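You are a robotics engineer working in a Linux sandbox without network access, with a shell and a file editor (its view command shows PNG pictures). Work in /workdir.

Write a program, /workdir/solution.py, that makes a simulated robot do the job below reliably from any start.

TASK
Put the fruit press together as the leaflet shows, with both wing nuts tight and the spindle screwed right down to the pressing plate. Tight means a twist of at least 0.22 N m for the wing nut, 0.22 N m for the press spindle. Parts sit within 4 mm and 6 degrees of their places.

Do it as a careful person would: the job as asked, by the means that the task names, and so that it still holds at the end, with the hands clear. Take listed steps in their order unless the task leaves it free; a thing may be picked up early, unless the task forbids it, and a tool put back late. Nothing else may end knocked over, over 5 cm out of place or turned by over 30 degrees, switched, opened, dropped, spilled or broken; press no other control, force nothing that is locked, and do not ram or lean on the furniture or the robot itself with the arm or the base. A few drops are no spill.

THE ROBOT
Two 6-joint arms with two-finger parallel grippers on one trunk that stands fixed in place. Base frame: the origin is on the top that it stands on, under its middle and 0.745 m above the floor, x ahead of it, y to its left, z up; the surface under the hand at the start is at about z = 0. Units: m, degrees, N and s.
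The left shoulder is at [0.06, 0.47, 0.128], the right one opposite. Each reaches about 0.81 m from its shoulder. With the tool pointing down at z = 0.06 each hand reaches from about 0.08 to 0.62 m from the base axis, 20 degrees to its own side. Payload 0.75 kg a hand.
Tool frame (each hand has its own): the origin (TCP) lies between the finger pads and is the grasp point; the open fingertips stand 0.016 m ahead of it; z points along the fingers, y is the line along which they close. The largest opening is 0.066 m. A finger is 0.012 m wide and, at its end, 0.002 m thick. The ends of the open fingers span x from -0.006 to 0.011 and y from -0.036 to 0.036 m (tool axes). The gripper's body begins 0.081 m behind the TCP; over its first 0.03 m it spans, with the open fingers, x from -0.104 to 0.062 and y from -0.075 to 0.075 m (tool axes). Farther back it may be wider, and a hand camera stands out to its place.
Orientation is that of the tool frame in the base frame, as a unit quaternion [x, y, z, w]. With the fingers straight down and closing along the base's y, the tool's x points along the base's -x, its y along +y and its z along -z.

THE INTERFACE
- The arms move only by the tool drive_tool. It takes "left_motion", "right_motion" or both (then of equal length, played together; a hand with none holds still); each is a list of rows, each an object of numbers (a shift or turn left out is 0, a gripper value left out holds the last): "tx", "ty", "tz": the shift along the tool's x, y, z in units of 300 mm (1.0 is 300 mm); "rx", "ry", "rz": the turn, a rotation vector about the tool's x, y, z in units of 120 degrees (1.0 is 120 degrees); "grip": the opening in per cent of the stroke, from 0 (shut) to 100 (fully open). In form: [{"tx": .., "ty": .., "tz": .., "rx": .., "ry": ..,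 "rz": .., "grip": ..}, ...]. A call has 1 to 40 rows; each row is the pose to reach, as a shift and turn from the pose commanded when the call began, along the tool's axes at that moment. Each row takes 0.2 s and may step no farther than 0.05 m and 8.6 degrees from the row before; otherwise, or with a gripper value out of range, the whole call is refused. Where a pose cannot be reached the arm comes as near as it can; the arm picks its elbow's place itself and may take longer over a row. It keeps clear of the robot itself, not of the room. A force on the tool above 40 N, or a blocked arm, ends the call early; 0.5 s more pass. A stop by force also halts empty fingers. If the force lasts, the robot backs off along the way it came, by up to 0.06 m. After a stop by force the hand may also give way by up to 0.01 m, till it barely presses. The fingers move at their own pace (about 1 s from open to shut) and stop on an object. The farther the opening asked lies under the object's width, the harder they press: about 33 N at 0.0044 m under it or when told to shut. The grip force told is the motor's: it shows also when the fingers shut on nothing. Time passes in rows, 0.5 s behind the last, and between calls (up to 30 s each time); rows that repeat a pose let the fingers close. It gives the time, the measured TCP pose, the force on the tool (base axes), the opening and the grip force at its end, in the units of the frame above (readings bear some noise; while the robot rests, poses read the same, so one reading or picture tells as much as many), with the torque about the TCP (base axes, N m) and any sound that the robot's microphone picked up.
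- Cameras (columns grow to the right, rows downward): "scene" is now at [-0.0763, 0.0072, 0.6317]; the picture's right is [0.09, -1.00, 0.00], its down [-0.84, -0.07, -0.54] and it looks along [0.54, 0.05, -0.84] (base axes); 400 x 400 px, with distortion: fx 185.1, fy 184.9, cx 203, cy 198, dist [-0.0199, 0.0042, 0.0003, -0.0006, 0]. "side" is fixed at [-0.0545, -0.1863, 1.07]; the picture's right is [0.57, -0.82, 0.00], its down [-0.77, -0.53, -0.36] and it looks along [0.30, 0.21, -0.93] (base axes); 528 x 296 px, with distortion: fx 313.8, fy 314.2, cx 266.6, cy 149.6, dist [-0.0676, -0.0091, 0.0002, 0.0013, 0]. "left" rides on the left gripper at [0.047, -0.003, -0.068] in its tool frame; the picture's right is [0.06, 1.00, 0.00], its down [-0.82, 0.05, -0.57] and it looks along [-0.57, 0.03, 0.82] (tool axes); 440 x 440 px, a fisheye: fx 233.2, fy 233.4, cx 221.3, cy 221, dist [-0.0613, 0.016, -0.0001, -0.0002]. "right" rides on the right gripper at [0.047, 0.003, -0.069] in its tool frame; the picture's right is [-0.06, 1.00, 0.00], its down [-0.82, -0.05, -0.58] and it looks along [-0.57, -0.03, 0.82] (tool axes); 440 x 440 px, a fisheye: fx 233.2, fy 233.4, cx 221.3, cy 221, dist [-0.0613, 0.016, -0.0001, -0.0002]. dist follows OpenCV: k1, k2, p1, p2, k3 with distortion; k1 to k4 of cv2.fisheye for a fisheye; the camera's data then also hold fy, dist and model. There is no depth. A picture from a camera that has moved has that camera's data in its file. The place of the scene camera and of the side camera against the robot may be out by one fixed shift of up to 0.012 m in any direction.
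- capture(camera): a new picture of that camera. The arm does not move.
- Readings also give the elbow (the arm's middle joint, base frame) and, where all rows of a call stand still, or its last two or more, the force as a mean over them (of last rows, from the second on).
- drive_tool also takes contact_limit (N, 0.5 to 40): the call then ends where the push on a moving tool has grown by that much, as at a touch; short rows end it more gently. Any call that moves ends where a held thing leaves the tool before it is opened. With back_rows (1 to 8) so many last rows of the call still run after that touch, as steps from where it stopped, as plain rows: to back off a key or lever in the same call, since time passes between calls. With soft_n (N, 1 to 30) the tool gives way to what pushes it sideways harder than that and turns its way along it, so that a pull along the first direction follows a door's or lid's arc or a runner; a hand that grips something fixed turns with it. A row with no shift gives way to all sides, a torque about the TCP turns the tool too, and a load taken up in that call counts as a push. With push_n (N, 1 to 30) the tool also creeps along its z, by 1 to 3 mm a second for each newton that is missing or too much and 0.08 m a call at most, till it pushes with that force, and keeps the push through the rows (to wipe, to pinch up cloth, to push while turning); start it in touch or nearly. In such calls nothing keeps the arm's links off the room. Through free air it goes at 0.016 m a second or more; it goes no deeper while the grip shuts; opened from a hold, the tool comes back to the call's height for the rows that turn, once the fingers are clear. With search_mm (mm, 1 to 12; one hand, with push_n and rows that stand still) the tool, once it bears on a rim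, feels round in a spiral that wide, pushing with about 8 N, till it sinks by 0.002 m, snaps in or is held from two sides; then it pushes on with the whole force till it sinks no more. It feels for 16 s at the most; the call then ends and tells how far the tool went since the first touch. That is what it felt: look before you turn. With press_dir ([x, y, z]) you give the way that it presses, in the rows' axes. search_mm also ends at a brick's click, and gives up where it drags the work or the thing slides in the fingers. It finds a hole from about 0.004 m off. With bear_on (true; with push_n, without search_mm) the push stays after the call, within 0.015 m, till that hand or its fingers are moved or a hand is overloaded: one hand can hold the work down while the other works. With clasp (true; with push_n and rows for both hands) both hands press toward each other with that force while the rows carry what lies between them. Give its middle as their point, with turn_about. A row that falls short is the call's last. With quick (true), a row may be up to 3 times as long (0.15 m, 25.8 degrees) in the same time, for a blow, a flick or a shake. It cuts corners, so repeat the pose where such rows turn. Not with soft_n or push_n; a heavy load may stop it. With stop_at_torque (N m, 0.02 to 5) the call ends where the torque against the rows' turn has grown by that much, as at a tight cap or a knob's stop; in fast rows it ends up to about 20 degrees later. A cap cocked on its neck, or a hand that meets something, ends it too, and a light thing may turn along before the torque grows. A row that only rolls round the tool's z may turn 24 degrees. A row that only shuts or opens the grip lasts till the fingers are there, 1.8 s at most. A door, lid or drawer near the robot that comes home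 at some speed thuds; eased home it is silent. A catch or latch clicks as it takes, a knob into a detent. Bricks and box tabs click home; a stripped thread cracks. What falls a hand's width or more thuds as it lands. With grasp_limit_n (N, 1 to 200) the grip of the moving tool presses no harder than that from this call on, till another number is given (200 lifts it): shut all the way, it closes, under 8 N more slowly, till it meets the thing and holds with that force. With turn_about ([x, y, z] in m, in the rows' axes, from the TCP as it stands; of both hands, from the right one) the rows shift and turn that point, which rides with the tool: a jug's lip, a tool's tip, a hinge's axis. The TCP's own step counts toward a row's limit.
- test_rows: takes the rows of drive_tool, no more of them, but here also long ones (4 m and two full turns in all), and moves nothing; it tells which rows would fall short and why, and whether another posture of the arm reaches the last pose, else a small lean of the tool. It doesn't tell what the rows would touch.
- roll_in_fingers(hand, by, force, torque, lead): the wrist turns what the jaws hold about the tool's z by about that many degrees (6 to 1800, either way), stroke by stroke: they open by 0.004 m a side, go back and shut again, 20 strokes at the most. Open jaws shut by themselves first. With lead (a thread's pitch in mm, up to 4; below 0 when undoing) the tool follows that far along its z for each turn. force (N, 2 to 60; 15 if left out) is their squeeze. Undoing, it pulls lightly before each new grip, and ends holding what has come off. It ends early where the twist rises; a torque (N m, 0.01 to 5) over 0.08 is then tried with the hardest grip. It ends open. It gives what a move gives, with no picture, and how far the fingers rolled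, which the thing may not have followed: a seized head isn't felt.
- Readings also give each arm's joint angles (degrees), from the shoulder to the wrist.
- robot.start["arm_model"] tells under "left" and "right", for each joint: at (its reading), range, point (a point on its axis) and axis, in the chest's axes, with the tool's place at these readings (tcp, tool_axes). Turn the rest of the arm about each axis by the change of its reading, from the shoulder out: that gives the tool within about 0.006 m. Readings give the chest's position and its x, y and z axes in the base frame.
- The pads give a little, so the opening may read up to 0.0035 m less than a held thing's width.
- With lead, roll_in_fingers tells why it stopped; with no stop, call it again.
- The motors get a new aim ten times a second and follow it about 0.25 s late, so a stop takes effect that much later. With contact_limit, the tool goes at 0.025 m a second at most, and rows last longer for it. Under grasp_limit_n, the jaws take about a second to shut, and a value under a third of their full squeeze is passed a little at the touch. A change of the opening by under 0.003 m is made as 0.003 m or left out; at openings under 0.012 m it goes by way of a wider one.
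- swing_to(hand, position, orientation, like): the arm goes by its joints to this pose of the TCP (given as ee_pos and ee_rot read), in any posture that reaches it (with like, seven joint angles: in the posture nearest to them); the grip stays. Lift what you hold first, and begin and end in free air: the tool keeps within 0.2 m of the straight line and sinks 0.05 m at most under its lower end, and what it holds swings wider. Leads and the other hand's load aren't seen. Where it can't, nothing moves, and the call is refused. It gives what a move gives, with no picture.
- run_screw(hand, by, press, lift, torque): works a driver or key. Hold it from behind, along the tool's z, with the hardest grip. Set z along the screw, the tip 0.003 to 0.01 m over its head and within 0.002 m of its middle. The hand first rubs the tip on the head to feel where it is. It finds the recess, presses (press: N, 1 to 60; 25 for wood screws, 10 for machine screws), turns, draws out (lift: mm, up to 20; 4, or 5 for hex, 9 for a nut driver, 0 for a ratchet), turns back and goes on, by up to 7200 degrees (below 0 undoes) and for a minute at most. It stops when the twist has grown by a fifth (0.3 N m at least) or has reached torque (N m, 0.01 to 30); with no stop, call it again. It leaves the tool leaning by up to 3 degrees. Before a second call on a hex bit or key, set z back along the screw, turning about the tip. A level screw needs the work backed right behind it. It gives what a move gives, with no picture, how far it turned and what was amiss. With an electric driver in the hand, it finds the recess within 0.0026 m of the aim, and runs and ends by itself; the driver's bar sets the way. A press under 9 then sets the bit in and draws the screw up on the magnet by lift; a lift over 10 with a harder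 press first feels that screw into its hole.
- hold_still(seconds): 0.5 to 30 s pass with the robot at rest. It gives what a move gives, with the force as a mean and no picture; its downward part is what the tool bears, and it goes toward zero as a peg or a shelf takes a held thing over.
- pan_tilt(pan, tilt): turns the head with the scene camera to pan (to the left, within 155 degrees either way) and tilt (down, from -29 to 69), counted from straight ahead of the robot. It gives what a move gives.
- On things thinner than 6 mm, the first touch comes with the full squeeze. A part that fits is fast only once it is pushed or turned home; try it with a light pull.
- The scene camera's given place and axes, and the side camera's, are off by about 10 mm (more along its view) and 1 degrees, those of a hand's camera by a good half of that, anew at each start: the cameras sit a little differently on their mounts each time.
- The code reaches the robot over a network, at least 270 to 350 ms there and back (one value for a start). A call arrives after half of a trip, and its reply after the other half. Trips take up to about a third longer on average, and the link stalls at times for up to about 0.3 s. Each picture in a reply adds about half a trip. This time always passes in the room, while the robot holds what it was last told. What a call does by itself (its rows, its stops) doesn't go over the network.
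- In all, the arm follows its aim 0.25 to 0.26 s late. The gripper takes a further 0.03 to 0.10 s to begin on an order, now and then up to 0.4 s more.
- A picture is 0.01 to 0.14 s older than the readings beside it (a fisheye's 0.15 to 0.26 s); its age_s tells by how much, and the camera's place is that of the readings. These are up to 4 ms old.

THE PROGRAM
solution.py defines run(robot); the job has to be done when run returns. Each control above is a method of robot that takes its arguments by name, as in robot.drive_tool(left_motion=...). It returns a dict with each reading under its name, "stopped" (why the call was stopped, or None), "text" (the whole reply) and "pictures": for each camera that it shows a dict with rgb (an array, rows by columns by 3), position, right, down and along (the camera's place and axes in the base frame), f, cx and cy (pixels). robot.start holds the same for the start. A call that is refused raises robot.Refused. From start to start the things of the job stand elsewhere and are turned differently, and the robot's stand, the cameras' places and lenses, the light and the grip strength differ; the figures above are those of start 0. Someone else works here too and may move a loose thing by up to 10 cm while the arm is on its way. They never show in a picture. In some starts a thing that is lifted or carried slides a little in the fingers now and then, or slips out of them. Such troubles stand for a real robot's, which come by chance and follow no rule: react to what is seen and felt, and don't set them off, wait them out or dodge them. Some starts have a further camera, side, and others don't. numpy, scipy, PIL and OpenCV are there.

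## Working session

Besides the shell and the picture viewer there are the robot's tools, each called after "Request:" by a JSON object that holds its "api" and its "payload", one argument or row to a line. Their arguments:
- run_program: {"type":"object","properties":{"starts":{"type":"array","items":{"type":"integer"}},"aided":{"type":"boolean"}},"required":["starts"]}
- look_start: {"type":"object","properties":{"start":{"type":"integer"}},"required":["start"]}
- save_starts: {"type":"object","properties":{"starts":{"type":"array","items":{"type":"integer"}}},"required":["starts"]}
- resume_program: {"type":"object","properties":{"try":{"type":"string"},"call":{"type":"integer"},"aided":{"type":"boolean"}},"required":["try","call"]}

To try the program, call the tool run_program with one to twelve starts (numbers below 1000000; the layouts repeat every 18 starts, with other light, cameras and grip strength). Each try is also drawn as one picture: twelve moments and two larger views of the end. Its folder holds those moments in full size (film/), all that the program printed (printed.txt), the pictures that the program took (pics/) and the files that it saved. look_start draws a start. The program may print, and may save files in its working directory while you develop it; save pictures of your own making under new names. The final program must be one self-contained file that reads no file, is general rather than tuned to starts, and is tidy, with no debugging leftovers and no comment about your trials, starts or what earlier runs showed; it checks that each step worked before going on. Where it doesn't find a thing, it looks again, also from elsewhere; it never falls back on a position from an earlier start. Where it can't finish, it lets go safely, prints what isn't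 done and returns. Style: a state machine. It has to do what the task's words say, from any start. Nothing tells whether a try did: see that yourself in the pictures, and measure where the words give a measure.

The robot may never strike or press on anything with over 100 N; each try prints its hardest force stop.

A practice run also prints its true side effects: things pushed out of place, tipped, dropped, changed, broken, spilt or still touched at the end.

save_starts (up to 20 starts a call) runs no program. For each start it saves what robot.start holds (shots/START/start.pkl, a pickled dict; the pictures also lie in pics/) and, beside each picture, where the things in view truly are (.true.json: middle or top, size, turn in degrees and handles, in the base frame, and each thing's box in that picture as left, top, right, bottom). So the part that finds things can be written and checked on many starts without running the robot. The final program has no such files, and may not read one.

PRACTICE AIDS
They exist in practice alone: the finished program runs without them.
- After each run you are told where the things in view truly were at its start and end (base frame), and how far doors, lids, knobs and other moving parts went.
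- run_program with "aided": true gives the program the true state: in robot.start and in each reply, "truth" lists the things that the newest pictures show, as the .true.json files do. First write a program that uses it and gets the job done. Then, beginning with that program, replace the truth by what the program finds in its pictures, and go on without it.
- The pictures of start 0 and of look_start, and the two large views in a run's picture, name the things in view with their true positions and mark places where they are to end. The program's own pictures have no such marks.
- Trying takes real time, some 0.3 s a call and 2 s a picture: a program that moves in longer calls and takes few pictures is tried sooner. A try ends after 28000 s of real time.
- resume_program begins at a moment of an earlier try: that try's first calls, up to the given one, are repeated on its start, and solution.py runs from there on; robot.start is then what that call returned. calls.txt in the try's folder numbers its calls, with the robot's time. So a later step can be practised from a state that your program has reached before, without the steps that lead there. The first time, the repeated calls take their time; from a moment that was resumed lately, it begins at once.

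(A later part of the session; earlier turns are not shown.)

```bash
cd /workdir && cat src/a_geometry.py src/b_parts.py
```

```text
import copy
from collections import namedtuple
from contextlib import suppress

import cv2
import numpy as np
from scipy.spatial import ConvexHull
from scipy.spatial.transform import Rotation

# ------------------------------------------------------------------ geometry
# Poses are 4 x 4 matrices; lengths are in metres and angles in degrees.

MM = 0.001
X, Y, Z = np.eye(3)
norm, inv = np.linalg.norm, np.linalg.inv


def unit(v):
    return np.asarray(v, float) / norm(v)


def pose(R=np.eye(3), p=(0, 0, 0)):
    T = np.eye(4)
    T[:3, :3], T[:3, 3] = R, p
    return T


def shift(p):
    return pose(p=p)


def turn(axis, deg=1.0):
    return pose(Rotation.from_rotvec(np.radians(deg) * np.asarray(axis, float)).as_matrix())


def nudge(v):
    """A small motion from millimetres and degrees."""
    return shift(v[:3] * MM) @ turn(v[3:6])


def apply(T, P):
    return np.asarray(P, float) @ T[:3, :3].T + T[:3, 3]


def rotvec(T):
    return np.degrees(Rotation.from_matrix(T[:3, :3]).as_rotvec())


def gap(A, B):
    """Distance and angle between two poses."""
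    return norm(A[:3, 3] - B[:3, 3]), norm(rotvec(inv(A) @ B))


def blend(A, B, s):
    return pose((A @ turn(rotvec(inv(A) @ B), s))[:3, :3], A[:3, 3] + s * (B[:3, 3] - A[:3, 3]))


def about(p, T):
    """The motion T carried out about the point p."""
    return shift(p) @ T @ shift(-np.asarray(p))


def up(dz):
    return shift([0, 0, dz])


def heading(v):
    return np.degrees(np.arctan2(v[1], v[0]))


def angle(a, b):
    return np.degrees(np.arctan2(norm(np.cross(a, b)), np.dot(a, b)))


def wrap(deg, period=360):
    return (deg + period / 2) % period - period / 2


def placed(x, y, yaw=0.0, z=0.0):
    return shift([x, y, z]) @ turn(Z, yaw)


def level(T):
    """The pose T with its z axis set upright."""
    return placed(T[0, 3], T[1, 3], heading(T[:3, 0]), T[2, 3])


def circle(r, n=12):
    a = np.arange(n) * 2 * np.pi / n
    return r * np.c_[np.cos(a), np.sin(a)]


def rect(a, b):
    return np.array([[a, b], [-a, b], [-a, -b], [a, -b]]) / 2


def loft(rings):
    """A solid from (outline, height) rings that run outward, up and inward again."""
    return np.array([np.c_[outline, np.full(len(outline), z)] for outline, z in rings])


def lathe(profile, n=32):
    return loft([(circle(r, n), z) for r, z in profile])


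def prism(outline, z0, z1):
    outline = np.array(outline, float)
    middle = outline * 0 + outline.mean(0)
    return loft([(middle, z0), (outline, z0), (outline, z1), (middle, z1)])


def rod(r, z0, z1, n=24):
    return prism(circle(r, n), z0, z1)


def bore(r, z0, z1):
    """The two rims of a hole through another solid."""
    return lathe([(r, z0), (r + 1, z0 + 0.5), (r + 1, z1 - 0.5), (r, z1)], 20)


def pick(fields, keep):
    return {name: values[keep] for name, values in fields.items()}


class Shape:
    """A part's outline and faces, from (finish, solid) pairs in millimetres."""

    def __init__(self, solids):
        self.solids, edges, faces = solids, [], []
        for finish, grid in solids:
            a = grid * MM
            b, d = np.roll(a, -1, 1), np.roll(a, -1, 0)
            c = np.roll(b, -1, 0)
            n = np.cross(c - a, d - b)
            n /= norm(n, axis=-1, keepdims=True) + 1e-15
            for p, q, m in ((a, b, np.roll(n, 1, 0)), (d, a, np.roll(n, 1, 1))):
                edges.append([v.reshape(-1, 3) for v in (p, q, n, m)] + [np.full(n.size // 3, finish)])
            faces += [np.stack(corners, -2).reshape(-1, 3, 3) for corners in ((a, b, c), (a, c, d))]
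        A, B, N1, N2, finish = map(np.concatenate, zip(*edges))
        convex = np.sum(np.cross(N1, N2) * (B - A), 1) > 1e-9
        self.all = dict(A=A, B=B, N1=N1, N2=N2, finish=finish, index=np.arange(len(A)))
        self.lines = pick(self.all, convex)
        faces = np.concatenate(faces)
        normals = np.cross(faces[:, 1] - faces[:, 0], faces[:, 2] - faces[:, 0])
        real = norm(normals, axis=1) > 1e-12
        self.faces, self.normals = faces[real], normals[real]
        self.middle = (A.min(0) + A.max(0)) / 2

    def flipped(self, T):
        return T @ about(self.middle, turn(X, 180))

    def rested(self, T):
        """The pose in which it would come to rest on the bare table from T."""
        middle = apply(T, self.middle)
        planes = ConvexHull(apply(T, self.lines['A']) - middle).equations
        *normal, depth = planes[np.argmax(planes[:, 2] / planes[:, 3])]
        return up(-depth - middle[2]) @ about(middle, turn(unit(np.cross(Z, normal) + 1e-12), angle(normal, -Z))) @ T

    def depth(self, eye, P):
        """The share of the way from the eye to each point at which a face is first met."""
        faces = self.faces - eye
        height = np.sum(self.normals * faces[:, 0], 1)
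        front = height < 0
        faces, height, normals, rays = faces[front], height[front], self.normals[front], P - eye
        hit = np.ones((len(rays), len(faces)), bool)
        for k in range(3):
            hit &= rays @ np.cross(faces[:, k], faces[:, (k + 1) % 3]).T <= 0
        i, j = np.nonzero(hit)
        share = np.full(len(rays), np.inf)
        np.minimum.at(share, i, height[j] / np.minimum(np.sum(rays[i] * normals[j], 1), -1e-20))
        return share

    def edges(self, eye, spacing):
        """Points on the edges that the eye sees, about `spacing` radians apart."""
        E = dict(self.lines)
        E['front1'], E['front2'] = (np.sum((eye - E['A']) * E[n], 1) > 0 for n in ('N1', 'N2'))
        E['rim'] = E['front1'] != E['front2']
        E = pick(E, E['rim'] | (E['front1'] & (np.sum(E['N1'] * E['N2'], 1) < 0.6)))
        sight = eye - E['A']
        steps = norm(np.cross(E['B'] - E['A'], sight), axis=1) / np.sum(sight ** 2, 1) / spacing
        total = np.r_[0, np.cumsum(steps)]
        marks = np.arange(0.5, total[-1])
        k = np.searchsorted(total, marks) - 1
        E = pick(E, k)
        E['t'] = ((marks - total[k]) / steps[k])[:, None]
        E['P'] = E['A'] + E['t'] * (E['B'] - E['A'])
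        E['D'] = (E['B'] - E['A']) / norm(E['B'] - E['A'], axis=1, keepdims=True)
        E['out'] = E['N1'] + E['N2']
        E = pick(E, self.depth(eye, E['P'] + 0.1 * MM * E['out']) > 0.998)
        E['free'] = E['rim'] & np.isinf(self.depth(eye, E['P'] + 0.5 * MM * E['out']))
        return E

# --------------------------------------------------------------------- parts
# Sizes in millimetres. Each part's origin is under its middle as it stands in the finished press.

SOCKET_RING, SOCKET_FLOOR, SOCKET_TOP = 60.5, 26.5, 43.0
POST, POST_TOP, STUD_TOP = 105.0, 150.0, 173.0
STAVE_LENGTH, PLATE_HEIGHT, BEAM_HEIGHT, BLOCK_HEIGHT = 95.0, 112.5, 12.0, 34.5
HOOP_SEAT, PLATE_FLOOR = 110.5, 26.0
SLOTS = [shift([x * MM, 0, 0.012]) for x in range(-100, 101, 40)]


def base_solids():
    outer, inner = rect(17.9, 30.7), rect(10.7, 24.1)
    socket = loft([(outer, 21), (outer, SOCKET_TOP), (inner, SOCKET_TOP), (inner, 21)]) + [SOCKET_RING, 0, 0]
    solids = [('dish', lathe([(0, 13), (84.5, 13), (90, 40.2), (85.7, 40.2), (81, 22), (0, 22)], 60)),
              ('dish', apply(turn(Y, -90), rod(6.9, 84, 110, 12)) + [0, 0, 18.5])]
    solids += [('dish', apply(turn(Z, 30 * k), socket)) for k in range(12)]
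    for y in (POST, -POST):
        solids += [('steel', rod(7.4, 21, POST_TOP, 16) + [0, y, 0]), ('steel', rod(4.1, POST_TOP - 1, STUD_TOP, 16) + [0, y, 0]),
                   ('dish', prism(rect(27.8, 35), 13, 22.5) + [0, y - 4 * np.sign(y), 0])]
    return solids


def nut_solids():
    wing = apply(turn(X, 90), prism([(8.5, 2.6), (18.9, 8.2), (20.9, 21.4), (13.1, 22.2), (7.6, 12.3)], -1.4, 1.4))
    return [('brass', rod(9, 0, 12.1, 20)), ('hole', bore(4.3, 0, 12.1)), ('brass', wing), ('brass', apply(turn(Z, 180), wing))]


def spindle_solids():
    handle = lathe([(0, -31.5), (5.9, -31.5), (7.4, -30), (7.4, 30), (5.9, 31.5), (0, 31.5)], 16)
    return [('red', apply(turn(Y, 90), handle) + [0, 0, 76]), ('steel', rod(10.9, 66, 85, 20)),
            ('steel', lathe([(0, 0), (3.9, 0), (5.4, 2), (5.4, 67), (0, 67)], 16))]


def rack_solids():
    outer, inner = rect(36.2, 22), rect(28.8, 14)
    collar = loft([(outer, 11), (outer, 28), (inner, 28), (inner, 11)])
    return [('wood', prism(rect(249.5, 59.5), 0, 12))] + [('wood', collar + [x, 0, 0]) for x in range(-100, 101, 40)]


SHAPES = {
    'base': Shape(base_solids()),
    'rack': Shape(rack_solids()),
    'stave': Shape([('pale', loft([(rect(0, 0), 0), (rect(21.2, 8.6), 0), (rect(23.6, 10.6), 3), (rect(23.6, 10.6), STAVE_LENGTH),
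                                   (rect(0, 0), STAVE_LENGTH)]))]),
    'hoop': Shape([('steel', lathe([(69.5, 1), (71.3, 1), (71.3, 14), (55.2, 14), (55.2, 13.5), (69.5, 13.5)], 60))]),
    'plate': Shape([('wood', rod(50.8, 0, 13.5, 40)), ('steel', lathe([(0, 13), (24, 13), (24, 15), (11, 23), (0, 23)], 24)),
                    ('steel', rod(11, 20, 112)), ('steel', rod(14.1, 111.5, PLATE_HEIGHT))]),
    'beam': Shape([('green', prism(rect(237, 29.4), 0, BEAM_HEIGHT))] +
                  [('hole', bore(r, 0, BEAM_HEIGHT) + [x, 0, 0]) for x, r in ((0, 6.4), (POST, 4.5), (-POST, 4.5))]),
    'nut': Shape(nut_solids()),
    'spindle': Shape(spindle_solids()),
    'block': Shape([('wood', prism(rect(59.3, 59.3), 0, BLOCK_HEIGHT)), ('hole', bore(7, 5, BLOCK_HEIGHT))]),
}


def row(xs, *ys):
    return [(x, y) for x in xs for y in ys]


# How things look on the table: (colour, weight, height, points); a negative weight marks where the colour ends.
PROBES = {
    'base': [('green', 3, 40, circle(80, 24)), ('green', 1, 22, circle(25, 6)), ('green', -2, 38, circle(102, 10)[[0, 1, 2, 3, 4, 6, 7, 8, 9]]),
             ('green', 0.7, 20, [(-102, 0)] + row((-11, 11), -108, 108))],
    'rack': [('wood', 2, 12, row(range(-115, 116, 23), -23, 23)), ('wood', -2, 4, row(range(-115, 116, 46), -42, 42) + row((-136, 136), -20, 0, 20)),
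             ('pale', 1, 100, row(range(-100, 101, 40), 0))],
    'hoop': [('steel', 2, 14, circle(63, 16)), ('steel', -1, 14, circle(44, 10)), ('steel', -1, 14, circle(83, 16))],
    'plate': [('steel', 1, 18, circle(16, 6)), ('wood', 2, 13, circle(39, 12)), ('wood', -1, 6, circle(64, 12)), ('steel', 0.5, 112, circle(6, 3))],
    'beam': [('green', 2, 12, row(range(-112, 113, 16), 0)), ('green', -1.5, 8, row(range(-105, 106, 30), -26, 26)), ('green', -0.5, 8, row((-130, 130), 0))],
    'block': [('wood', 2, 34, row((-22, 0, 22), -22, 22) + row((-22, 22), 0)), ('wood', -2, 17, circle(54, 12))],
    'pot': [('clay', 1, 25, circle(18, 6)), ('clay', 1, 70, circle(28, 8)), ('clay', -0.7, 20, circle(70, 12))],
    'leaflet': [('steel', 2, 10, row((6,), *range(-200, 201, 40))), ('steel', -2, 0, row((-12,), *range(-200, 201, 40)))] +
               [('steel', weight, z, row((0.58 * z,), -y, y)) for z in (30, 90, 150) for weight, y in ((0.4, 206), (-0.4, 238))],
    'nut': [('brass', 2, 10, circle(5, 4)), ('brass', -1, 10, circle(32, 8))],
    'spindle': [('red', 2, 11, row((-25, -17, 17, 25), 38)), ('red', -1, 11, row((-44, 0, 44), 38) + row((-22, 22), 20, 56)),
                ('steel', 1, 9, row((0,), -30, -15, 0, 15, 38))],
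}
```

```bash
cd /workdir && cat src/c_vision.py
```

```text
# -------------------------------------------------------------------- vision

# Colour directions that are higher on a finish than on the table, which is scaled to (1, 1, 1).
CUES = {'green': (-1, 1, 0), 'dish': (-1, 1, 0), 'brass': (0.5, 0.5, -1), 'red': (1, -1, 0)}
# Corners of the finger on the +y side at zero opening: near tip, far tip, ridge, pad root, near root.
FINGER = np.array([(9.2, 0.1, 16.4), (-0.7, -0.1, 15.2), (20.5, 28, -43), (-26.2, 6.9, -55), (19.3, 6.1, -40)]) * MM
EDGE_WORTH = 8  # the most that one straight edge counts, in points, so that short edges are not outvoted


def finger(side, opening):
    return (FINGER + [0, opening / 2, 0]) * [1, side, 1]


def sample(image, uv):
    uv = np.asarray(uv, np.float32)
    flat = uv.reshape(-1, 2)
    padded = np.resize(flat, (len(flat) // 1024 + 1, 1024, 2))
    values = cv2.remap(image, padded, None, cv2.INTER_LINEAR)
    return values.reshape((-1,) + image.shape[2:])[:len(flat)].reshape(uv.shape[:-1] + image.shape[2:])


def ramp(value, low, high):
    return np.clip((value - low) / (high - low), 0, 1)


class View:
    """A picture with its camera's pose, its colours taken relative to the table's."""

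    def __init__(self, picture, T=None):
        axes = np.c_[picture['right'], picture['down'], picture['along']]
        self.T = pose(Rotation.from_matrix(axes).as_matrix(), picture['position']) if T is None else T
        self.focal = np.array([picture['f'], picture.get('fy', picture['f'])])
        self.centre = np.array([picture['cx'], picture['cy']], float)
        self.k = np.array(picture.get('dist', np.zeros(5)), float)
        self.fisheye = picture.get('model') == 'fisheye'
        self.rgb = cv2.GaussianBlur(picture['rgb'].astype(np.float32), (0, 0), 0.6)
        v, u = np.indices(self.rgb.shape[:2])
        self.valid = np.float32(np.hypot(u - self.centre[0], v - self.centre[1]) < (230 if self.fisheye else 1e4))
        self.valid[[0, -1]] = self.valid[:, [0, -1]] = 0
        self.balance()

    def balance(self):
        grid = np.stack(np.meshgrid(np.arange(0.05, 0.56, 0.006), np.arange(-0.5, 0.5, 0.006), [0]), -1).reshape(-1, 3)
        uv = self.see(grid)
        weight = sample(self.valid, uv) / np.sum((grid - self.T[:3, 3]) ** 2, 1)
        logs = np.log(sample(self.rgb, uv) + 3)
        tone = np.c_[logs[:, 0] - logs[:, 1], logs[:, 1] - logs[:, 2], logs[:, 1]]
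        weight *= (tone[:, 0] > 0.05) & (tone[:, 1] > 0.14) & (tone[:, 2] > 3.4)
        order = np.argsort(tone, 0)
        middle = np.argmax(np.cumsum(weight[order], 0) >= weight.sum() / 2, 0)
        a, b, light = tone[order[middle, range(3)], range(3)] if weight.any() else (0.23, 0.32, 4.6)
        self.img = np.float32((self.rgb + 3) / np.exp([light + a, light, light - b]))
        logs = np.log(cv2.GaussianBlur(self.img, (0, 0), 0.6) + 0.02)
        self.red, self.yellow, self.light = logs[..., 0] - logs[..., 1], logs[..., 1] - logs[..., 2], logs[..., 1]

    def hide_fingers(self, mount, opening):
        t = np.linspace(0, 1, 12)[:, None]
        for side in (1, -1):
            near, far, ridge, root, _ = apply(inv(mount), finger(side, opening))
            top, inner = self.project(near + 0.85 * t * (ridge - near)), self.project(far + t * (root - far))
            outer = self.centre[0] + 400 * side
            outline = np.int32(np.r_[top[::-1], inner, [[inner[-1, 0], 500], [outer, 500], [outer, top[-1, 1] - 25]]])
            cv2.fillPoly(self.valid, [outline], 0)
            cv2.polylines(self.valid, [outline], True, 0, 3)
        self.balance()

    def hide(self, P):
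        """Leave out the part of the picture that these points span."""
        cv2.fillConvexPoly(self.valid, cv2.convexHull(np.int32(np.round(self.see(P)))), 0)

    def without(self, hulls):
        view = copy.copy(self)
        view.valid = self.valid.copy()
        for P in hulls:
            view.hide(P)
        return view

    def project(self, P):
        """Pixels of points in the camera's frame."""
        k = self.k
        if self.fisheye:
            r = np.hypot(P[..., 0], P[..., 1]) + 1e-12
            t = np.minimum(np.arctan2(r, P[..., 2]), 1.5)
            t = t * (1 + t ** 2 * (k[0] + t ** 2 * (k[1] + t ** 2 * (k[2] + t ** 2 * k[3]))))
            return P[..., :2] * (t / r)[..., None] * self.focal + self.centre
        x, y = (np.clip(P[..., i] / np.maximum(P[..., 2], 1e-6), -1.6, 1.6) for i in (0, 1))
        r2 = x * x + y * y
        g = 1 + r2 * (k[0] + r2 * (k[1] + r2 * k[4])) + 2 * k[2] * y + 2 * k[3] * x
        return np.stack([x * g + k[3] * r2, y * g + k[2] * r2], -1) * self.focal + self.centre

    def see(self, P):
        return self.project(apply(inv(self.T), P))

    def across(self, T, E):
        """Pixels and outward pixel normals of the edge points E at the pose T in the camera's frame."""
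        uv = self.project(apply(T, E['P']))
        along, out = (self.project(apply(T, E['P'] + 1e-5 * E[name])) - uv for name in ('D', 'out'))
        normal = along[:, ::-1] * [1, -1] / (norm(along, axis=1, keepdims=True) + 1e-12)
        return uv, normal * np.where(np.sum(normal * out, 1) < 0, -1, 1)[:, None]

    def steps(self, uv, normal, E, reach):
        """Offsets and strengths of the colour steps along each normal, and which points are in view."""
        s = np.arange(-reach - 1.25, reach + 1.3, 0.5)
        line = uv[:, None] + s[:, None] * normal[:, None]
        side = (normal[:, ::-1] * [1, -1])[:, None]
        colour = sum(sample(self.img, line + k * side) for k in (-1, 0, 1)) / 3
        valid = sample(self.valid, line) > 0.99
        valid = valid[:, :-3] & valid[:, 3:]
        drop = (colour[:, :-3] - colour[:, 3:])
        step = np.where(E['cue'].any(1)[:, None], np.einsum('nsc,nc->ns', drop, E['cue']), norm(drop, axis=2) / 1.73)
        a, b, c = step[:, :-2], step[:, 1:-1], step[:, 2:]
        peak = (b > a) & (b >= c) & (b > 0) & valid[:, :-2] & valid[:, 2:]
        offset = s[1:-4] + 0.75 + np.clip(0.25 * (a - c) / np.minimum(a - 2 * b + c, -1e-6), -0.5, 0.5)
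        contrast = (b / ((colour[:, 1:-4] + colour[:, 4:-1]).mean(2) / 2 + 0.22)) ** 2
        strength = np.where(peak, contrast / (contrast + 0.07 ** 2), 0)
        strength[E['pale']] *= ramp(colour[E['pale'], :-5, 0], 0.4, 0.65)
        best = np.argsort(-strength, 1)[:, :5]
        return np.take_along_axis(offset, best, 1), np.take_along_axis(strength, best, 1), valid[:, valid.shape[1] // 2]


def outline(shape, view, T, others=(), spacing=0.014):
    """The edge points of a shape at T in the camera's frame, each with its colour cue and weight."""
    E = shape.edges(inv(T)[:3, 3], spacing)
    for other, U in others:
        U = inv(U) @ view.T
        E = pick(E, other.depth(U[:3, 3], apply(U @ T, E['P'])) > 0.995)
    E['cue'], E['w'] = np.zeros((len(E['P']), 3)), np.where(E['rim'], 1.0, 0.5)
    for finish, cue in CUES.items():
        E['cue'][(E['finish'] == finish) & E['free']] = cue
    E['pale'] = (E['finish'] == 'pale') & E['rim']
    inside = (E['finish'] == 'dish') & ~E['free']
    top1, top2 = E['N1'][:, 2] > 0.9, E['N2'][:, 2] > 0.9
    E['cue'][inside], E['w'][inside] = Y, 0.5 * (top1 | top2)[inside]
    E['out'][inside] = np.where(top1[:, None], E['N2'], E['N1'])[inside]
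    E['w'] *= np.minimum(1, EDGE_WORTH / np.bincount(E['index'])[E['index']])
    return pick(E, E['w'] > 0)


def nearest_step(offset, strength, expected, width, floor):
    w = strength * np.exp(-0.5 * ((offset - expected[:, None]) / width) ** 2)
    total = w.sum(1)
    return (w * offset).sum(1) / (total + 1e-12), total / (total + floor)


def scout(J, offset, strength, weight, sigma):
    """The parameters that meet the most edges, sought by sampling over their whole spread."""
    rng, bins = np.random.default_rng(0), np.arange(-40, 40.1, 0.5)
    centres, spread = np.zeros((1, len(sigma))), 1.3 * np.asarray(sigma, float)
    for width, kept in ((1.8, 60), (1.3, 15), (0.9, 1)):
        table = (strength[..., None] * np.exp(-0.5 * ((offset[..., None] - bins) / width) ** 2)).max(1) * weight[:, None]
        x = np.r_[centres, np.repeat(centres, 1800 // len(centres), 0) + spread * rng.normal(size=(1800, len(sigma)))]
        met = table[np.arange(len(J)), np.clip(np.int32(2 * x @ J.T + 80.5), 0, 160)].sum(1) / weight.sum()
        centres, spread = x[np.argsort(0.004 * np.sum((x / sigma) ** 2, 1) - met)[:kept]], spread * 0.35
    return centres[0]


def adjust(terms, sigma, reaches, wide=False, first=0.0):
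    """Find the parameters x (zero mean, spread sigma) that lay model edges on the pictures' edges.

    A term is (view, pose in the camera's frame as a function of x, edges as a function of that pose).
    Returns x and, for each term, the share of its edges that is met and their number."""
    x = np.zeros(len(sigma)) + first
    prior = np.diag(np.asarray(sigma, float) ** -2)
    for reach in reaches:
        rows, start = [], x
        for k, (view, where, edges) in enumerate(terms):
            T = where(x)
            E = edges(T)
            uv, normal = view.across(T, E)
            moved = [where(x + 1e-3 * e) for e in np.eye(len(x))]
            J = np.stack([np.sum((view.project(apply(U, E['P'])) - uv) * normal, 1) / 1e-3 for U in moved], 1)
            rows.append((J, *view.steps(uv, normal, E, reach), E['w'], np.full(len(uv), k)))
        J, offset, strength, seen, weight, term = map(np.concatenate, zip(*rows))
        if not seen.any():
            return x, np.zeros(len(terms)), np.zeros(len(terms))
        if wide:
            x, wide = scout(J, offset, strength, weight * seen, sigma), False
            continue
        for width in (0.4 * reach,) * 4 + (0.28 * reach,) * 4:
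            expected = J @ (x - start)
            found, trust = nearest_step(offset, strength, expected, width, 0.08)
            Jw = J.T * trust * weight / (1 + 0.4 * reach) ** 2
            x = x + np.linalg.solve(Jw @ J + prior, Jw @ (found - expected) - prior @ x)
    met = nearest_step(offset, strength, J @ (x - start), 0.8, 0.3)[1]
    count = np.bincount(term, weight * seen, len(terms))
    return x, np.bincount(term, weight * met * seen, len(terms)) / np.maximum(count, 1), count


def fit(view, shape, T, sigma, reaches=(16, 3, 2), others=(), pivot=None, spacing=0.014):
    """Refine a shape's pose; sigma is its spread in mm and degrees, in the frame `pivot`.

    Returns the pose, the share of its edge points that the picture meets, and their number."""
    pivot = shift(T[:3, 3]) if pivot is None else pivot
    moved = lambda x: pivot @ nudge(x) @ inv(pivot) @ T
    term = view, lambda x: inv(view.T) @ moved(x), lambda U: outline(shape, view, U, others, spacing)
    x, score, count = adjust([term], sigma, reaches, reaches[0] > 10)
    return moved(x), score[0], count[0]


def fit_mount(picture, mount, opening):
    """The hand camera's pose in the tool's frame, from the open fingers' edges, and the share of them that is met."""
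    rows = []
    for side in (1, -1):
        corner = finger(side, opening)
        for a, b, span, n, out, cue, w in ((0, 2, (0.03, 0.85), 40, (1, 0.3, 0.5), -1, 1), (0, 1, (0.15, 0.85), 10, (0, -1, 1), -1, 1.5),
                                           (1, 3, (0.03, 0.9), 50, (-0.3, -1, 0), -1, 1), (0, 4, (0.1, 0.9), 30, (1, -1, 0), 0, 0.5)):
            line = corner[b] - corner[a]
            rows += [(corner[a] + t * line, unit(line), np.multiply(out, [1, side, 1]), [cue / 3] * 3, w, False) for t in np.linspace(*span, n)]
    E = dict(zip(('P', 'D', 'out', 'cue', 'w', 'pale'), map(np.array, zip(*rows))))
    term = View(picture), lambda x: inv(mount @ nudge(x)), lambda T: E
    fits = [adjust([term], [5, 5, 5, 0.5, 0.5, 0.5], (22, 12, 6, 3, 2), first=np.r_[x, y, z, 0, 0, 0]) for x in (-4, 4) for y in (-6, 0, 6) for z in (-8, 8)]
    x, score, _ = max(fits, key=lambda found: found[1][0])
    return mount @ nudge(x), score[0]


def colour_map(view, colour):
    """How well each pixel matches a colour, from 0 to 1."""
    red, yellow, light = view.red, view.yellow, view.light
    if colour == 'green':
        return ramp(-red, 0.15, 0.3) * ramp(yellow - red, -0.05, 0.05)
    if colour == 'wood':
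        return ramp(red, 0.02, 0.08) * ramp(-light, 0.1, 0.3) * ramp(-red, -0.32, -0.22)
    if colour == 'pale':
        return ramp(light, -0.1, 0.2) * ramp(yellow, -0.06, 0.0)
    if colour == 'steel':
        return ramp(-red - yellow, 0.05, 0.18) * ramp(red, -0.35, -0.25) * ramp(light, -0.6, -0.3)
    if colour == 'brass':
        return ramp(yellow, 0.08, 0.3) * ramp(red, -0.05, 0.03) * ramp(light, -1.1, -0.7)
    if colour == 'clay':
        return ramp(red, 0.12, 0.22)
    return ramp(red, 0.15, 0.45)


def search(view, kind, centre, span, step, yaws=(0,), count=1, apart=0.03, keep=None):
    """The best places for a kind of thing around a centre: a list of (score, pose on the table)."""
    pad = int(max(norm(probe[3], axis=1).max() for probe in PROBES[kind]) * MM / step) + 2
    xs, ys = (c + step * np.arange(-int(s / step) - pad, int(s / step) + pad + 1) for c, s in zip(centre, span))
    grid = np.stack(np.meshgrid(xs, ys, [0.0], indexing='ij'), -1)[:, :, 0]
    layers = [(sample((2 * colour_map(view, colour) - 1) * view.valid, view.see(grid + z * MM * Z)), weight / len(points), np.array(points) * MM)
              for colour, weight, z, points in PROBES[kind]]
    grid = grid[pad:-pad, pad:-pad]
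    scores = np.zeros((len(yaws),) + grid.shape[:2], np.float32)
    for score, yaw in zip(scores, yaws):
        for layer, weight, points in layers:
            for i, j in np.int32(np.round(points @ turn(Z, yaw)[:2, :2].T / step)) + pad:
                score += weight * layer[i:i + grid.shape[0], j:j + grid.shape[1]]
    best, found = scores.max(0) / sum(abs(probe[1]) for probe in PROBES[kind]), []
    if keep is not None:
        best[~keep(grid)] = -1
    for _ in range(count):
        i, j = np.unravel_index(best.argmax(), best.shape)
        found.append((float(best[i, j]), placed(*grid[i, j, :2], yaws[scores[:, i, j].argmax()])))
        best[norm(grid - grid[i, j], axis=2) < apart] = -1
    return found


def match(view, shape, poses, reach=0.015):
    """Of these poses, each free to slide a little on the table, the one whose silhouette covers the shape's colours best."""
    solids = [(finish, grid.reshape(-1, 3) * MM) for finish, grid in shape.solids if finish != 'hole']
    middle = apply(poses[0], np.concatenate([P for _, P in solids]).mean(0))
    pixels = (view.see(middle + MM * np.array([X, Y])) - view.see(middle)).T / MM
    outlines = [[view.see(apply(T, P)) for _, P in solids] for T in poses]
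    spread, slide = np.concatenate(sum(outlines, [])), int(min(reach * norm(pixels, 2), 40)) + 1
    corner = np.floor(spread.min(0)) - 4
    size = np.int32(np.minimum(spread.max(0) - corner + 5, 400))
    window = np.stack(np.meshgrid(*(c - slide + np.arange(n + 2 * slide) for c, n in zip(corner, size))), -1)
    maps = {finish: sample((2 * colour_map(view, finish) - 1) * view.valid, window) for finish, _ in solids}
    best = -1, None
    for T, outline in zip(poses, outlines):
        masks = {finish: np.zeros(size[::-1], np.float32) for finish in maps}
        for (finish, _), uv in zip(solids, outline):
            for other, mask in masks.items():
                cv2.fillConvexPoly(mask, cv2.convexHull(np.int32(8 * (uv - corner))), float(other == finish), shift=3)
        templates = {finish: 2 * mask - cv2.dilate(mask, np.ones((5, 5))) for finish, mask in masks.items()}
        scores = sum(cv2.matchTemplate(maps[finish], template, cv2.TM_CCORR) for finish, template in templates.items())
        _, score, _, at = cv2.minMaxLoc(scores / (sum(abs(template).sum() for template in templates.values()) + 1))
        if score > best[0]:
            best = score, shift([*np.linalg.solve(pixels, np.array(at) - slide), 0]) @ T
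    return best


def borders(views, shape, rng):
    """Points on a shape's edges, and a function that tells for many poses how well its outline runs along its colours' borders in the views."""
    lines = pick(shape.lines, shape.lines['finish'] != 'hole')
    length = norm(lines['B'] - lines['A'], axis=1)
    count = int(50 * np.pi * length.sum() / np.sum(length * np.arccos(np.sum(lines['N1'] * lines['N2'], 1).clip(-1, 1))))
    E = pick(lines, np.searchsorted(np.cumsum(length), (np.arange(count) + 0.5) / count * length.sum()))
    P, out = E['A'] + rng.random((count, 1)) * (E['B'] - E['A']), (E['N1'] + E['N2']) / norm(E['N1'] + E['N2'], axis=1, keepdims=True)
    colours, colour = np.unique(E['finish'], return_inverse=True)
    maps = [np.dstack([colour_map(view, name) for name in colours] + [view.light]) for view in views]

    def rate(R, p, reach):
        total = np.zeros(len(p))
        for view, image in zip(views, maps):
            image = np.dstack([cv2.GaussianBlur(image, (0, 0), 600 * reach), view.valid])
            eye = np.einsum('nji,nj->ni', R, view.T[:3, 3] - p)
            i, j = np.nonzero((eye @ E['N1'].T > np.sum(P * E['N1'], 1)) != (eye @ E['N2'].T > np.sum(P * E['N2'], 1)))
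            inner, outer = (sample(image, view.see(np.einsum('nij,nj->ni', R[i], P[j] + way * out[j]) + p[i])) for way in (-reach, reach))
            step = (inner - outer)[np.arange(len(j)), colour[j]] + np.minimum(abs(inner - outer)[:, -2], 0.2)
            total += np.bincount(i, step * inner[:, -1] * outer[:, -1], len(p))
        return total

    return P, rate


def strew(views, shape, centre, span):
    """Likely poses of a shape that may lie anyhow round a point of the table: many are strewn on its colour, and the best bettered."""
    rng, (finish, body) = np.random.default_rng(0), shape.solids[0]
    P, rate = borders(views, shape, rng)
    size, middle, body = np.ptp(P, axis=0).max(), P.mean(0), body.reshape(-1, 3) * MM
    cells = np.r_[centre, 0] + rng.uniform([-span, -span, 0], [span, span, 0.2], (300000, 3))
    votes = sum(sample(colour_map(view, finish) * view.valid + 0.3 * (1 - view.valid), view.see(cells)) for view in views) ** 8 + 1e-9
    R = Rotation.random(12000, random_state=0).as_matrix()
    p = cells[rng.choice(len(cells), len(R), p=votes / votes.sum())] - np.einsum('nij,nj->ni', R, rng.choice(body, len(R)))
    kept = np.argsort(-rate(R, p, size / 25))[:240]
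    R, p = R[kept], p[kept]
    for step in 0.1 * 0.9 ** np.arange(24):
        noise = rng.normal(0, step, (len(R), 2400 // len(R), 6))
        noise *= rng.random(noise.shape) < 0.5
        noise[:, 0] = 0
        turned = R[:, None] @ Rotation.from_rotvec(4 * noise[..., :3].reshape(-1, 3)).as_matrix().reshape(len(R), -1, 3, 3)
        moved = (p + R @ middle)[:, None] + size * noise[..., 3:] - turned @ middle
        moved[..., 2] -= np.minimum((turned[..., 2, :] @ body.T).min(-1) + moved[..., 2], 0)
        scores = rate(turned.reshape(-1, 3, 3), moved.reshape(-1, 3), max(0.4 * step * size, 1.5 * MM)).reshape(len(R), -1)
        kept = np.argsort(-scores.max(1))[:int(0.89 * len(R))]
        R, p = turned[kept, scores.argmax(1)[kept]], moved[kept, scores.argmax(1)[kept]]
    return list(map(pose, R, p))


def fit_all(views, shape, T, sigma, others):
    """Refine a shape's pose in several views at once. Returns it and the share of its edges that they meet."""
    moved = lambda x: about(apply(T, shape.middle), nudge(x)) @ T
    terms = [(view, lambda x, view=view: inv(view.T) @ moved(x), lambda U, view=view: outline(shape, view, U, others, 0.008)) for view in views]
    x, score, count = adjust(terms, sigma, (8, 5, 3, 2))
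    return moved(x), score @ count / max(count.sum(), 60)


def sift(views, shape, guesses, others):
    """The best pose that comes of the guesses, either way up, and its score. One that rests on the table, or is upright, is favoured."""
    worth = lambda found: found[1] + 0.015 * found[0][2, 2] + 0.04 * (gap(found[0], shape.rested(found[0]))[1] < 1.5)
    fits = [fit_all(views, shape, T, [4] * 6, others) for T in guesses]
    fits = sorted(fits, key=worth)[-4:]
    fits += [fit_all(views, shape, shape.flipped(T), [4] * 6, others) for T, _ in fits]
    fits += [fit_all(views, shape, shape.rested(T), (3, 3, 1, 0.3, 0.3, 3), others) for T, _ in fits]
    return max(fits, key=worth)
```

```bash
cd /workdir && cat src/d_kin.py src/e_arm.py
```

```text
# ---------------------------------------------------------------------- arms

UPPER_ARM, UPPER_ARM_SET, FOREARM, HAND = 0.30587, 11.23, 0.300, 0.1997
TOOL_AXES = np.array([[0, 0, 1.0], [0, 1, 0], [-1, 0, 0]])
TRAVEL = np.array([[-175, -104, 2, -175, -105, -175], [175, 70, 178, 175, 126, 175]], float)  # of the motors
EASY = np.array([[-150, -95, 14, -104, 12, -180], [150, 67, 170, 104, 126, 180]], float)  # the true joint angles that are used
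MOUNTS = {'left': shift([0.0467, -0.0029, -0.0671]) @ turn([-28.06, -26.44, 83.61]),
          'right': shift([0.0470, 0.0028, -0.0690]) @ turn([-26.89, -28.52, 90.23])}


class Setback(Exception):
    """A step did not work out and has to be tried anew."""


class Nowhere(Setback):
    """There is no place or way for the arm, which has not moved."""


def spin(axis, deg):
    c, s = np.cos(np.radians(deg)), np.sin(np.radians(deg))
    i, j = (axis + 1) % 3, (axis + 2) % 3
    R = np.zeros(np.shape(deg) + (3, 3))
    R[..., axis, axis], R[..., i, i], R[..., j, j], R[..., j, i], R[..., i, j] = 1, c, c, s, -s
    return R


class Chain:
    """The kinematics of one arm; the left one mirrors the right."""

    def __init__(self, hand):
        self.sign = -1 if hand == 'left' else 1
        self.shoulder = np.array([0.06, -0.47 * self.sign, 0.128])

    def links(self, q):
        """Elbow, wrist and tool pose for one or many rows of joint angles."""
        q = np.moveaxis(np.asarray(q, float), -1, 0)
        R = spin(2, self.sign * q[0])
        elbow = self.shoulder + UPPER_ARM * (R @ spin(1, q[1] + UPPER_ARM_SET))[..., 2]
        R = R @ spin(1, q[1] + q[2] - 90)
        wrist = elbow + FOREARM * R[..., 0]
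        R = R @ spin(0, self.sign * q[3]) @ spin(1, q[4]) @ spin(0, self.sign * q[5])
        T = np.zeros(q.shape[1:] + (4, 4))
        T[..., :3, :3], T[..., :3, 3], T[..., 3, 3] = R @ TOOL_AXES, wrist + HAND * R[..., 0], 1
        return elbow, wrist, T

    def tool(self, q):
        return self.links(q)[2]

    def joints(self, T, short=0.0):
        """Joint angles for one or many tool poses; not numbers where the arm's length is more than `short` too little."""
        atan = lambda y, x: np.degrees(np.arctan2(y, x))
        acos = lambda c: np.degrees(np.arccos(np.where(abs(c) <= 1 + 1e-9, np.clip(c, -1, 1), np.nan)))
        x, y, z = np.moveaxis(T[..., :3, 3] - HAND * T[..., :3, 2] - self.shoulder, -1, 0)
        far = np.sqrt(x * x + y * y + z * z)
        d = np.clip(UPPER_ARM + FOREARM - 0.1 * MM, far - short, far)
        bend = acos((d * d - UPPER_ARM ** 2 - FOREARM ** 2) / (2 * UPPER_ARM * FOREARM))
        lean = acos(z / far) - acos((UPPER_ARM ** 2 + d * d - FOREARM ** 2) / (2 * UPPER_ARM * d))
        W = spin(1, 90 - lean - bend) @ spin(2, -atan(y, x)) @ T[..., :3, :3] @ TOOL_AXES.T
        roll, twist = atan(W[..., 1, 0], -W[..., 2, 0]), atan(W[..., 0, 1], W[..., 0, 2])
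        q = np.stack([atan(y, x), lean - UPPER_ARM_SET, bend + UPPER_ARM_SET, roll, acos(W[..., 0, 0]), twist], -1)
        return q * [self.sign, 1, 1, self.sign, 1, self.sign]

    def slack(self, q):
        """How far each joint sags under the arm's weight, and half the dead band that its friction gives it."""
        elbow, wrist, T = self.links(q + 1e-3 * np.eye(7, 6))
        heights = np.array([elbow[:, 2], wrist[:, 2], T[:, 2, 3] - wrist[:, 2]])
        upper, fore, hand = np.degrees(heights[:, :6] - heights[:, 6:]) / 1e-3
        sag = [0, 0.73, 0, 0, 0, 0] * upper + [0, 2.17, 1.75, 0, 0, 0] * fore + [0, 0.96, 0, 3.25, 1.92, 0] * hand
        return sag, [0.33, 0.13, 0.43, 0.08, 0.09, 0.29] + [0, 1.11, 0, 0, 0, 0] * abs(fore) + [0, 0, 0, 0.8, 0.8, 0] * abs(hand)

    def jacobian(self, q, point=(0, 0, 0)):
        """Metres of a tool point and degrees of turn, in base axes, for each degree of each joint."""
        T = self.tool(q)
        moved = self.tool(q + 1e-3 * np.eye(6))
        return np.array([np.r_[apply(U, point) - apply(T, point), rotvec(U @ inv(T))] for U in moved]).T / 1e-3


def read_pose(reply, hand):
    return pose(Rotation.from_quat(reply[hand + '_ee_rot']).as_matrix(), reply[hand + '_ee_pos'])


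def read_joints(reply, hand, chain):
    """The motors' angles, made finer by the pose that is read beside them."""
    q = np.delete(np.array(reply[hand + '_joint angles'], float), 2)
    T = read_pose(reply, hand)
    miss = np.r_[T[:3, 3] - chain.tool(q)[:3, 3], rotvec(T @ inv(chain.tool(q)))]
    weight = np.array([1 / 6e-5] * 3 + [1 / 0.04] * 3)
    J = chain.jacobian(q) * weight[:, None]
    return q + np.linalg.solve(J.T @ J + np.eye(6) / 0.03 ** 2, J.T @ (miss * weight))


OPEN = 0.066
QUICK = 2.2  # how many times as long quick rows are


class Arm:
    """One arm in true joint angles: the motors' readings plus calibrated offsets."""

    def __init__(self, robot, hand):
        self.robot, self.hand, self.chain = robot, hand, Chain(hand)
        self.offset, self.bias, self.drag = np.zeros((3, 6))
        self.mount = self.finger_view = MOUNTS[hand]
        self.held = self.grasp = self.width = None
        self.misses = 0
        self.note(robot.start)
        self.anchor()

    def note(self, reply):
        self.reply, self.read = reply, read_joints(reply, self.hand, self.chain)
        self.opening = reply[self.hand + '_opening']

    def anchor(self):
        """Order the arm to stay where it is by an absolute pose: rows count from the commanded one, which is never read."""
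        self.command, self.ordered = read_pose(self.reply, self.hand), self.read
        angles = self.read + self.bias + self.chain.slack(self.q)[0]
        T = self.chain.tool(angles)
        with suppress(self.robot.Refused):
            self.note(self.robot.swing_to(hand=self.hand, position=T[:3, 3].tolist(), like=np.insert(self.read, 2, 0).tolist(),
                                          orientation=Rotation.from_matrix(T[:3, :3]).as_quat().tolist()))
            self.command, self.ordered = T, angles

    @property
    def q(self):
        return self.read + self.offset

    @property
    def T(self):
        return self.chain.tool(self.q)

    @property
    def limits(self):
        return np.clip(TRAVEL + self.offset + [[1.5], [-1.5]], *EASY)

    def easy(self, q):
        """Whether each row of joint angles is a posture that the arm takes with ease."""
        return np.all((q > self.limits[0]) & (q < self.limits[1]), -1)

    @property
    def height(self):
        """How far the lowest fingertip is above the table."""
        return min(apply(self.T, finger(side, self.opening)[:2])[:, 2].min() for side in (1, -1))

    @property
    def robbed(self):
        """Whether the held thing has left the fingers."""
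        return bool(self.held) and self.opening < self.width - 0.004

    @property
    def twist(self):
        """The torque with which the tool turns something clockwise, seen from above."""
        return self.reply[self.hand + '_ft_torque'][2]

    def send(self, angles, grip=None, **options):
        """Order rows of motor angles. Returns why the robot stopped, or None."""
        for first in range(0, len(angles), 40):
            poses, rows, turned = self.chain.tool(angles[first:first + 40]), [], np.zeros(3)
            for T in poses:
                step = inv(self.command) @ T
                short = rotvec(step)
                turned = min(short, short * (1 - 360 / (norm(short) + 1e-9)), key=lambda v: norm(v - turned))
                rows.append(dict(zip(('tx', 'ty', 'tz', 'rx', 'ry', 'rz'), map(float, np.r_[step[:3, 3] / 0.3, turned / 120]))))
                if grip is not None:
                    rows[-1]['grip'] = float(np.clip(100 * grip / OPEN, 0, 100))
            self.note(self.robot.drive_tool(**{self.hand + '_motion': rows}, **options))
            stopped = self.reply['stopped']
            if not stopped and 'out of reach' in self.reply['text']:
                log('SHORT', [line for line in self.reply['text'].splitlines() if 'out of reach' in line])  # dev
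                self.anchor()
                if abs(self.read - angles[-1]).max() > 4:
                    raise Setback('the %s arm fell short' % self.hand)
                return None
            if stopped:
                log('STOP', stopped, self.T[:3, 3] / MM, self.opening, self.twist)  # dev
                self.anchor()
                log('  anchored', self.T[:3, 3] / MM, self.twist, self.reply['stopped'])  # dev
                return stopped
            self.command = poses[-1]
        self.ordered = angles[-1]
        return None

    def spaced(self, angles, pace):
        """The rows with more put between wherever one would step too far."""
        rows, last = [], self.ordered
        for q in angles:
            distance, turned = gap(self.chain.tool(last), self.chain.tool(q))
            count = int(max(distance / 0.044, turned / 8.0) / pace) + 1
            rows += [last + (q - last) * (k + 1) / count for k in range(count)]
            last = q
        return np.array(rows)

    def follow(self, path, grip=None, free=True, **options):
        """Go through rows of true joint angles, leading each joint by its sag and its dead band.

        A free move that ends where it should also teaches what is left of each joint's error."""
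        if not np.isfinite(path).all():
            raise Setback('out of reach')
        before, last, way, rows = self.read, self.q, np.zeros(6), []
        for q in path:
            moved = abs(q - last) > 0.012
            way, last = np.where(moved, np.sign(q - last), way), np.where(moved, q, last)
            sag, play = self.chain.slack(q)
            play = play + self.drag
            rows.append(np.clip(q - self.offset + self.bias + sag + way * play, *(TRAVEL + [[0.3], [-0.3]])))
            rows[-1][2] = max(rows[-1][2], UPPER_ARM_SET + 1.5)
        stopped = self.send(self.spaced(rows, QUICK if options.get('quick') else 1), grip, **options)
        if stopped and 'stop_at_torque' not in options:
            raise Setback('the %s arm was stopped' % self.hand)
        if free and not stopped and gap(self.T, self.chain.tool(path[-1]))[0] < 0.009:
            lead = self.ordered - self.read - sag
            slid = (way != 0) & (abs(self.read - before) > 0.04)
            shown = np.where(slid, lead - way * play, np.clip(self.bias, lead - play, lead + play))
            self.drag = np.clip(self.drag + 0.08 * slid * way * (shown - self.bias), -0.15, 0.15)
            self.bias = np.clip(self.bias + np.where(slid, 0.5, 0.7) * (shown - self.bias), -0.7, 0.7)
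            REC.append((self.hand, before, np.array(rows), self.read, way, self.reply[self.hand + '_wrist_force'], self.reply[self.hand + '_ft_torque'], self.held and self.held.kind))  # dev
        return stopped

    def through(self, goals, step=0.035, **options):
        """Move in joint space through the goals, easing out at the last."""
        points = np.array([self.q] + list(goals))
        dense = np.concatenate([np.linspace(a, b, 12, endpoint=False) for a, b in zip(points, points[1:])] + [points[-1:]])
        poses = self.chain.tool(dense)
        effort = [max(d / step, a / 7.2) for d, a in map(gap, poses, poses[1:])]
        effort = np.maximum(effort, abs(np.diff(dense, axis=0)).max(1) / 12) / (QUICK if options.get('quick') else 1)
        clock = np.r_[0, np.cumsum(effort + 1e-9)]
        marks = np.r_[np.arange(clock[-1] - 0.6, 0, -1)[::-1], max(clock[-1] - 0.15, 0.85 * clock[-1]), clock[-1]]
        self.follow(np.array([np.interp(marks, clock, joint) for joint in dense.T]).T, **options)

    def straight(self, *goals, spacing=0.01):
        """Joint angles along straight lines from the tool's pose through the goals."""
        poses = [self.T]
        for start, goal in zip([self.T, *goals], goals):
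            distance, turned = gap(start, goal)
            count = int(max(distance / spacing, turned / 4)) + 1
            poses += [blend(start, goal, (k + 1) / count) for k in range(count)]
        path = self.chain.joints(np.array(poses), 0.008)
        if not np.all(abs(np.diff(path, axis=0)) < 90):
            raise Setback('out of reach')
        return path[1:]

    def line(self, *goals, step=0.015, **options):
        self.through(self.straight(*goals), step, **options)

    def miss(self, T, point=(0, 0, 0)):
        return apply(T, point) - apply(self.T, point)

    def settle(self, T, point=(0, 0, 0), within=0.8 * MM, tries=3):
        """Work the tool to a nearby pose until a point of it is there."""
        for _ in range(tries):
            log('   settle', self.miss(T, point) / MM)  # dev
            if norm(self.miss(T, point)) > 0.009:
                raise Setback('something is in the way')
            if norm(self.miss(T, point) * [1, 1, 0.4]) < within and gap(self.T, T)[1] < 0.7:
                break
            self.line(T, step=0.01)

    def press(self, T, shake=0.0):
        """Aim at a pose that something may be in the way of, circling round it by `shake` at the end."""
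        ring = np.r_[circle(shake / 2, 6), circle(shake, 8), [[0, 0]]] if shake else []
        self.follow(self.straight(T, *(shift([x, y, 0]) @ T for x, y in ring), spacing=0.004), free=False)

    def swivel(self, T, axis, degrees, sink=0.0, step=7.2, **options):
        """From the pose T, turn clockwise round the plumb line through a point, sinking by `sink` on the way."""
        shares = np.linspace(0, 1, int(abs(degrees) / step) + 2)[1:]
        return self.follow(self.chain.joints(np.array([up(-sink * s) @ about(axis, turn(Z, -degrees * s)) @ T for s in shares])), **options)

    def orbit(self, T, point, **options):
        """Turn the tool to the pose T round a point of its own."""
        goal = self.chain.joints(T)
        if not np.isfinite(goal).all():
            raise Setback('out of reach')
        poses = self.chain.tool(np.linspace(self.q, goal, int(abs(goal - self.q).max() / 10) + 2))
        points = poses[:, :3, :3] @ point + poses[:, :3, 3]
        poses[:, :3, 3] += np.linspace(points[0], points[-1], len(poses)) - points
        angles = self.chain.joints(poses[1:])
        self.through(angles[np.isfinite(angles).all(1)], **options)

    def relax(self, grip=None):
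        self.follow([self.q], grip, free=False)

    def grip(self, opening):
        self.send(np.array([self.ordered]), opening)

    def capture(self):
        return self.robot.capture(camera=self.hand)['pictures'][self.hand]

    def see_fingers(self):
        return fit_mount(self.capture(), MOUNTS[self.hand], self.opening)

    def look(self):
        picture = self.capture()
        view = View(picture, self.T @ self.mount)
        view.hide_fingers(self.finger_view, self.opening)
        view.dev = keep_shot(self, picture)  # dev
        return view
```

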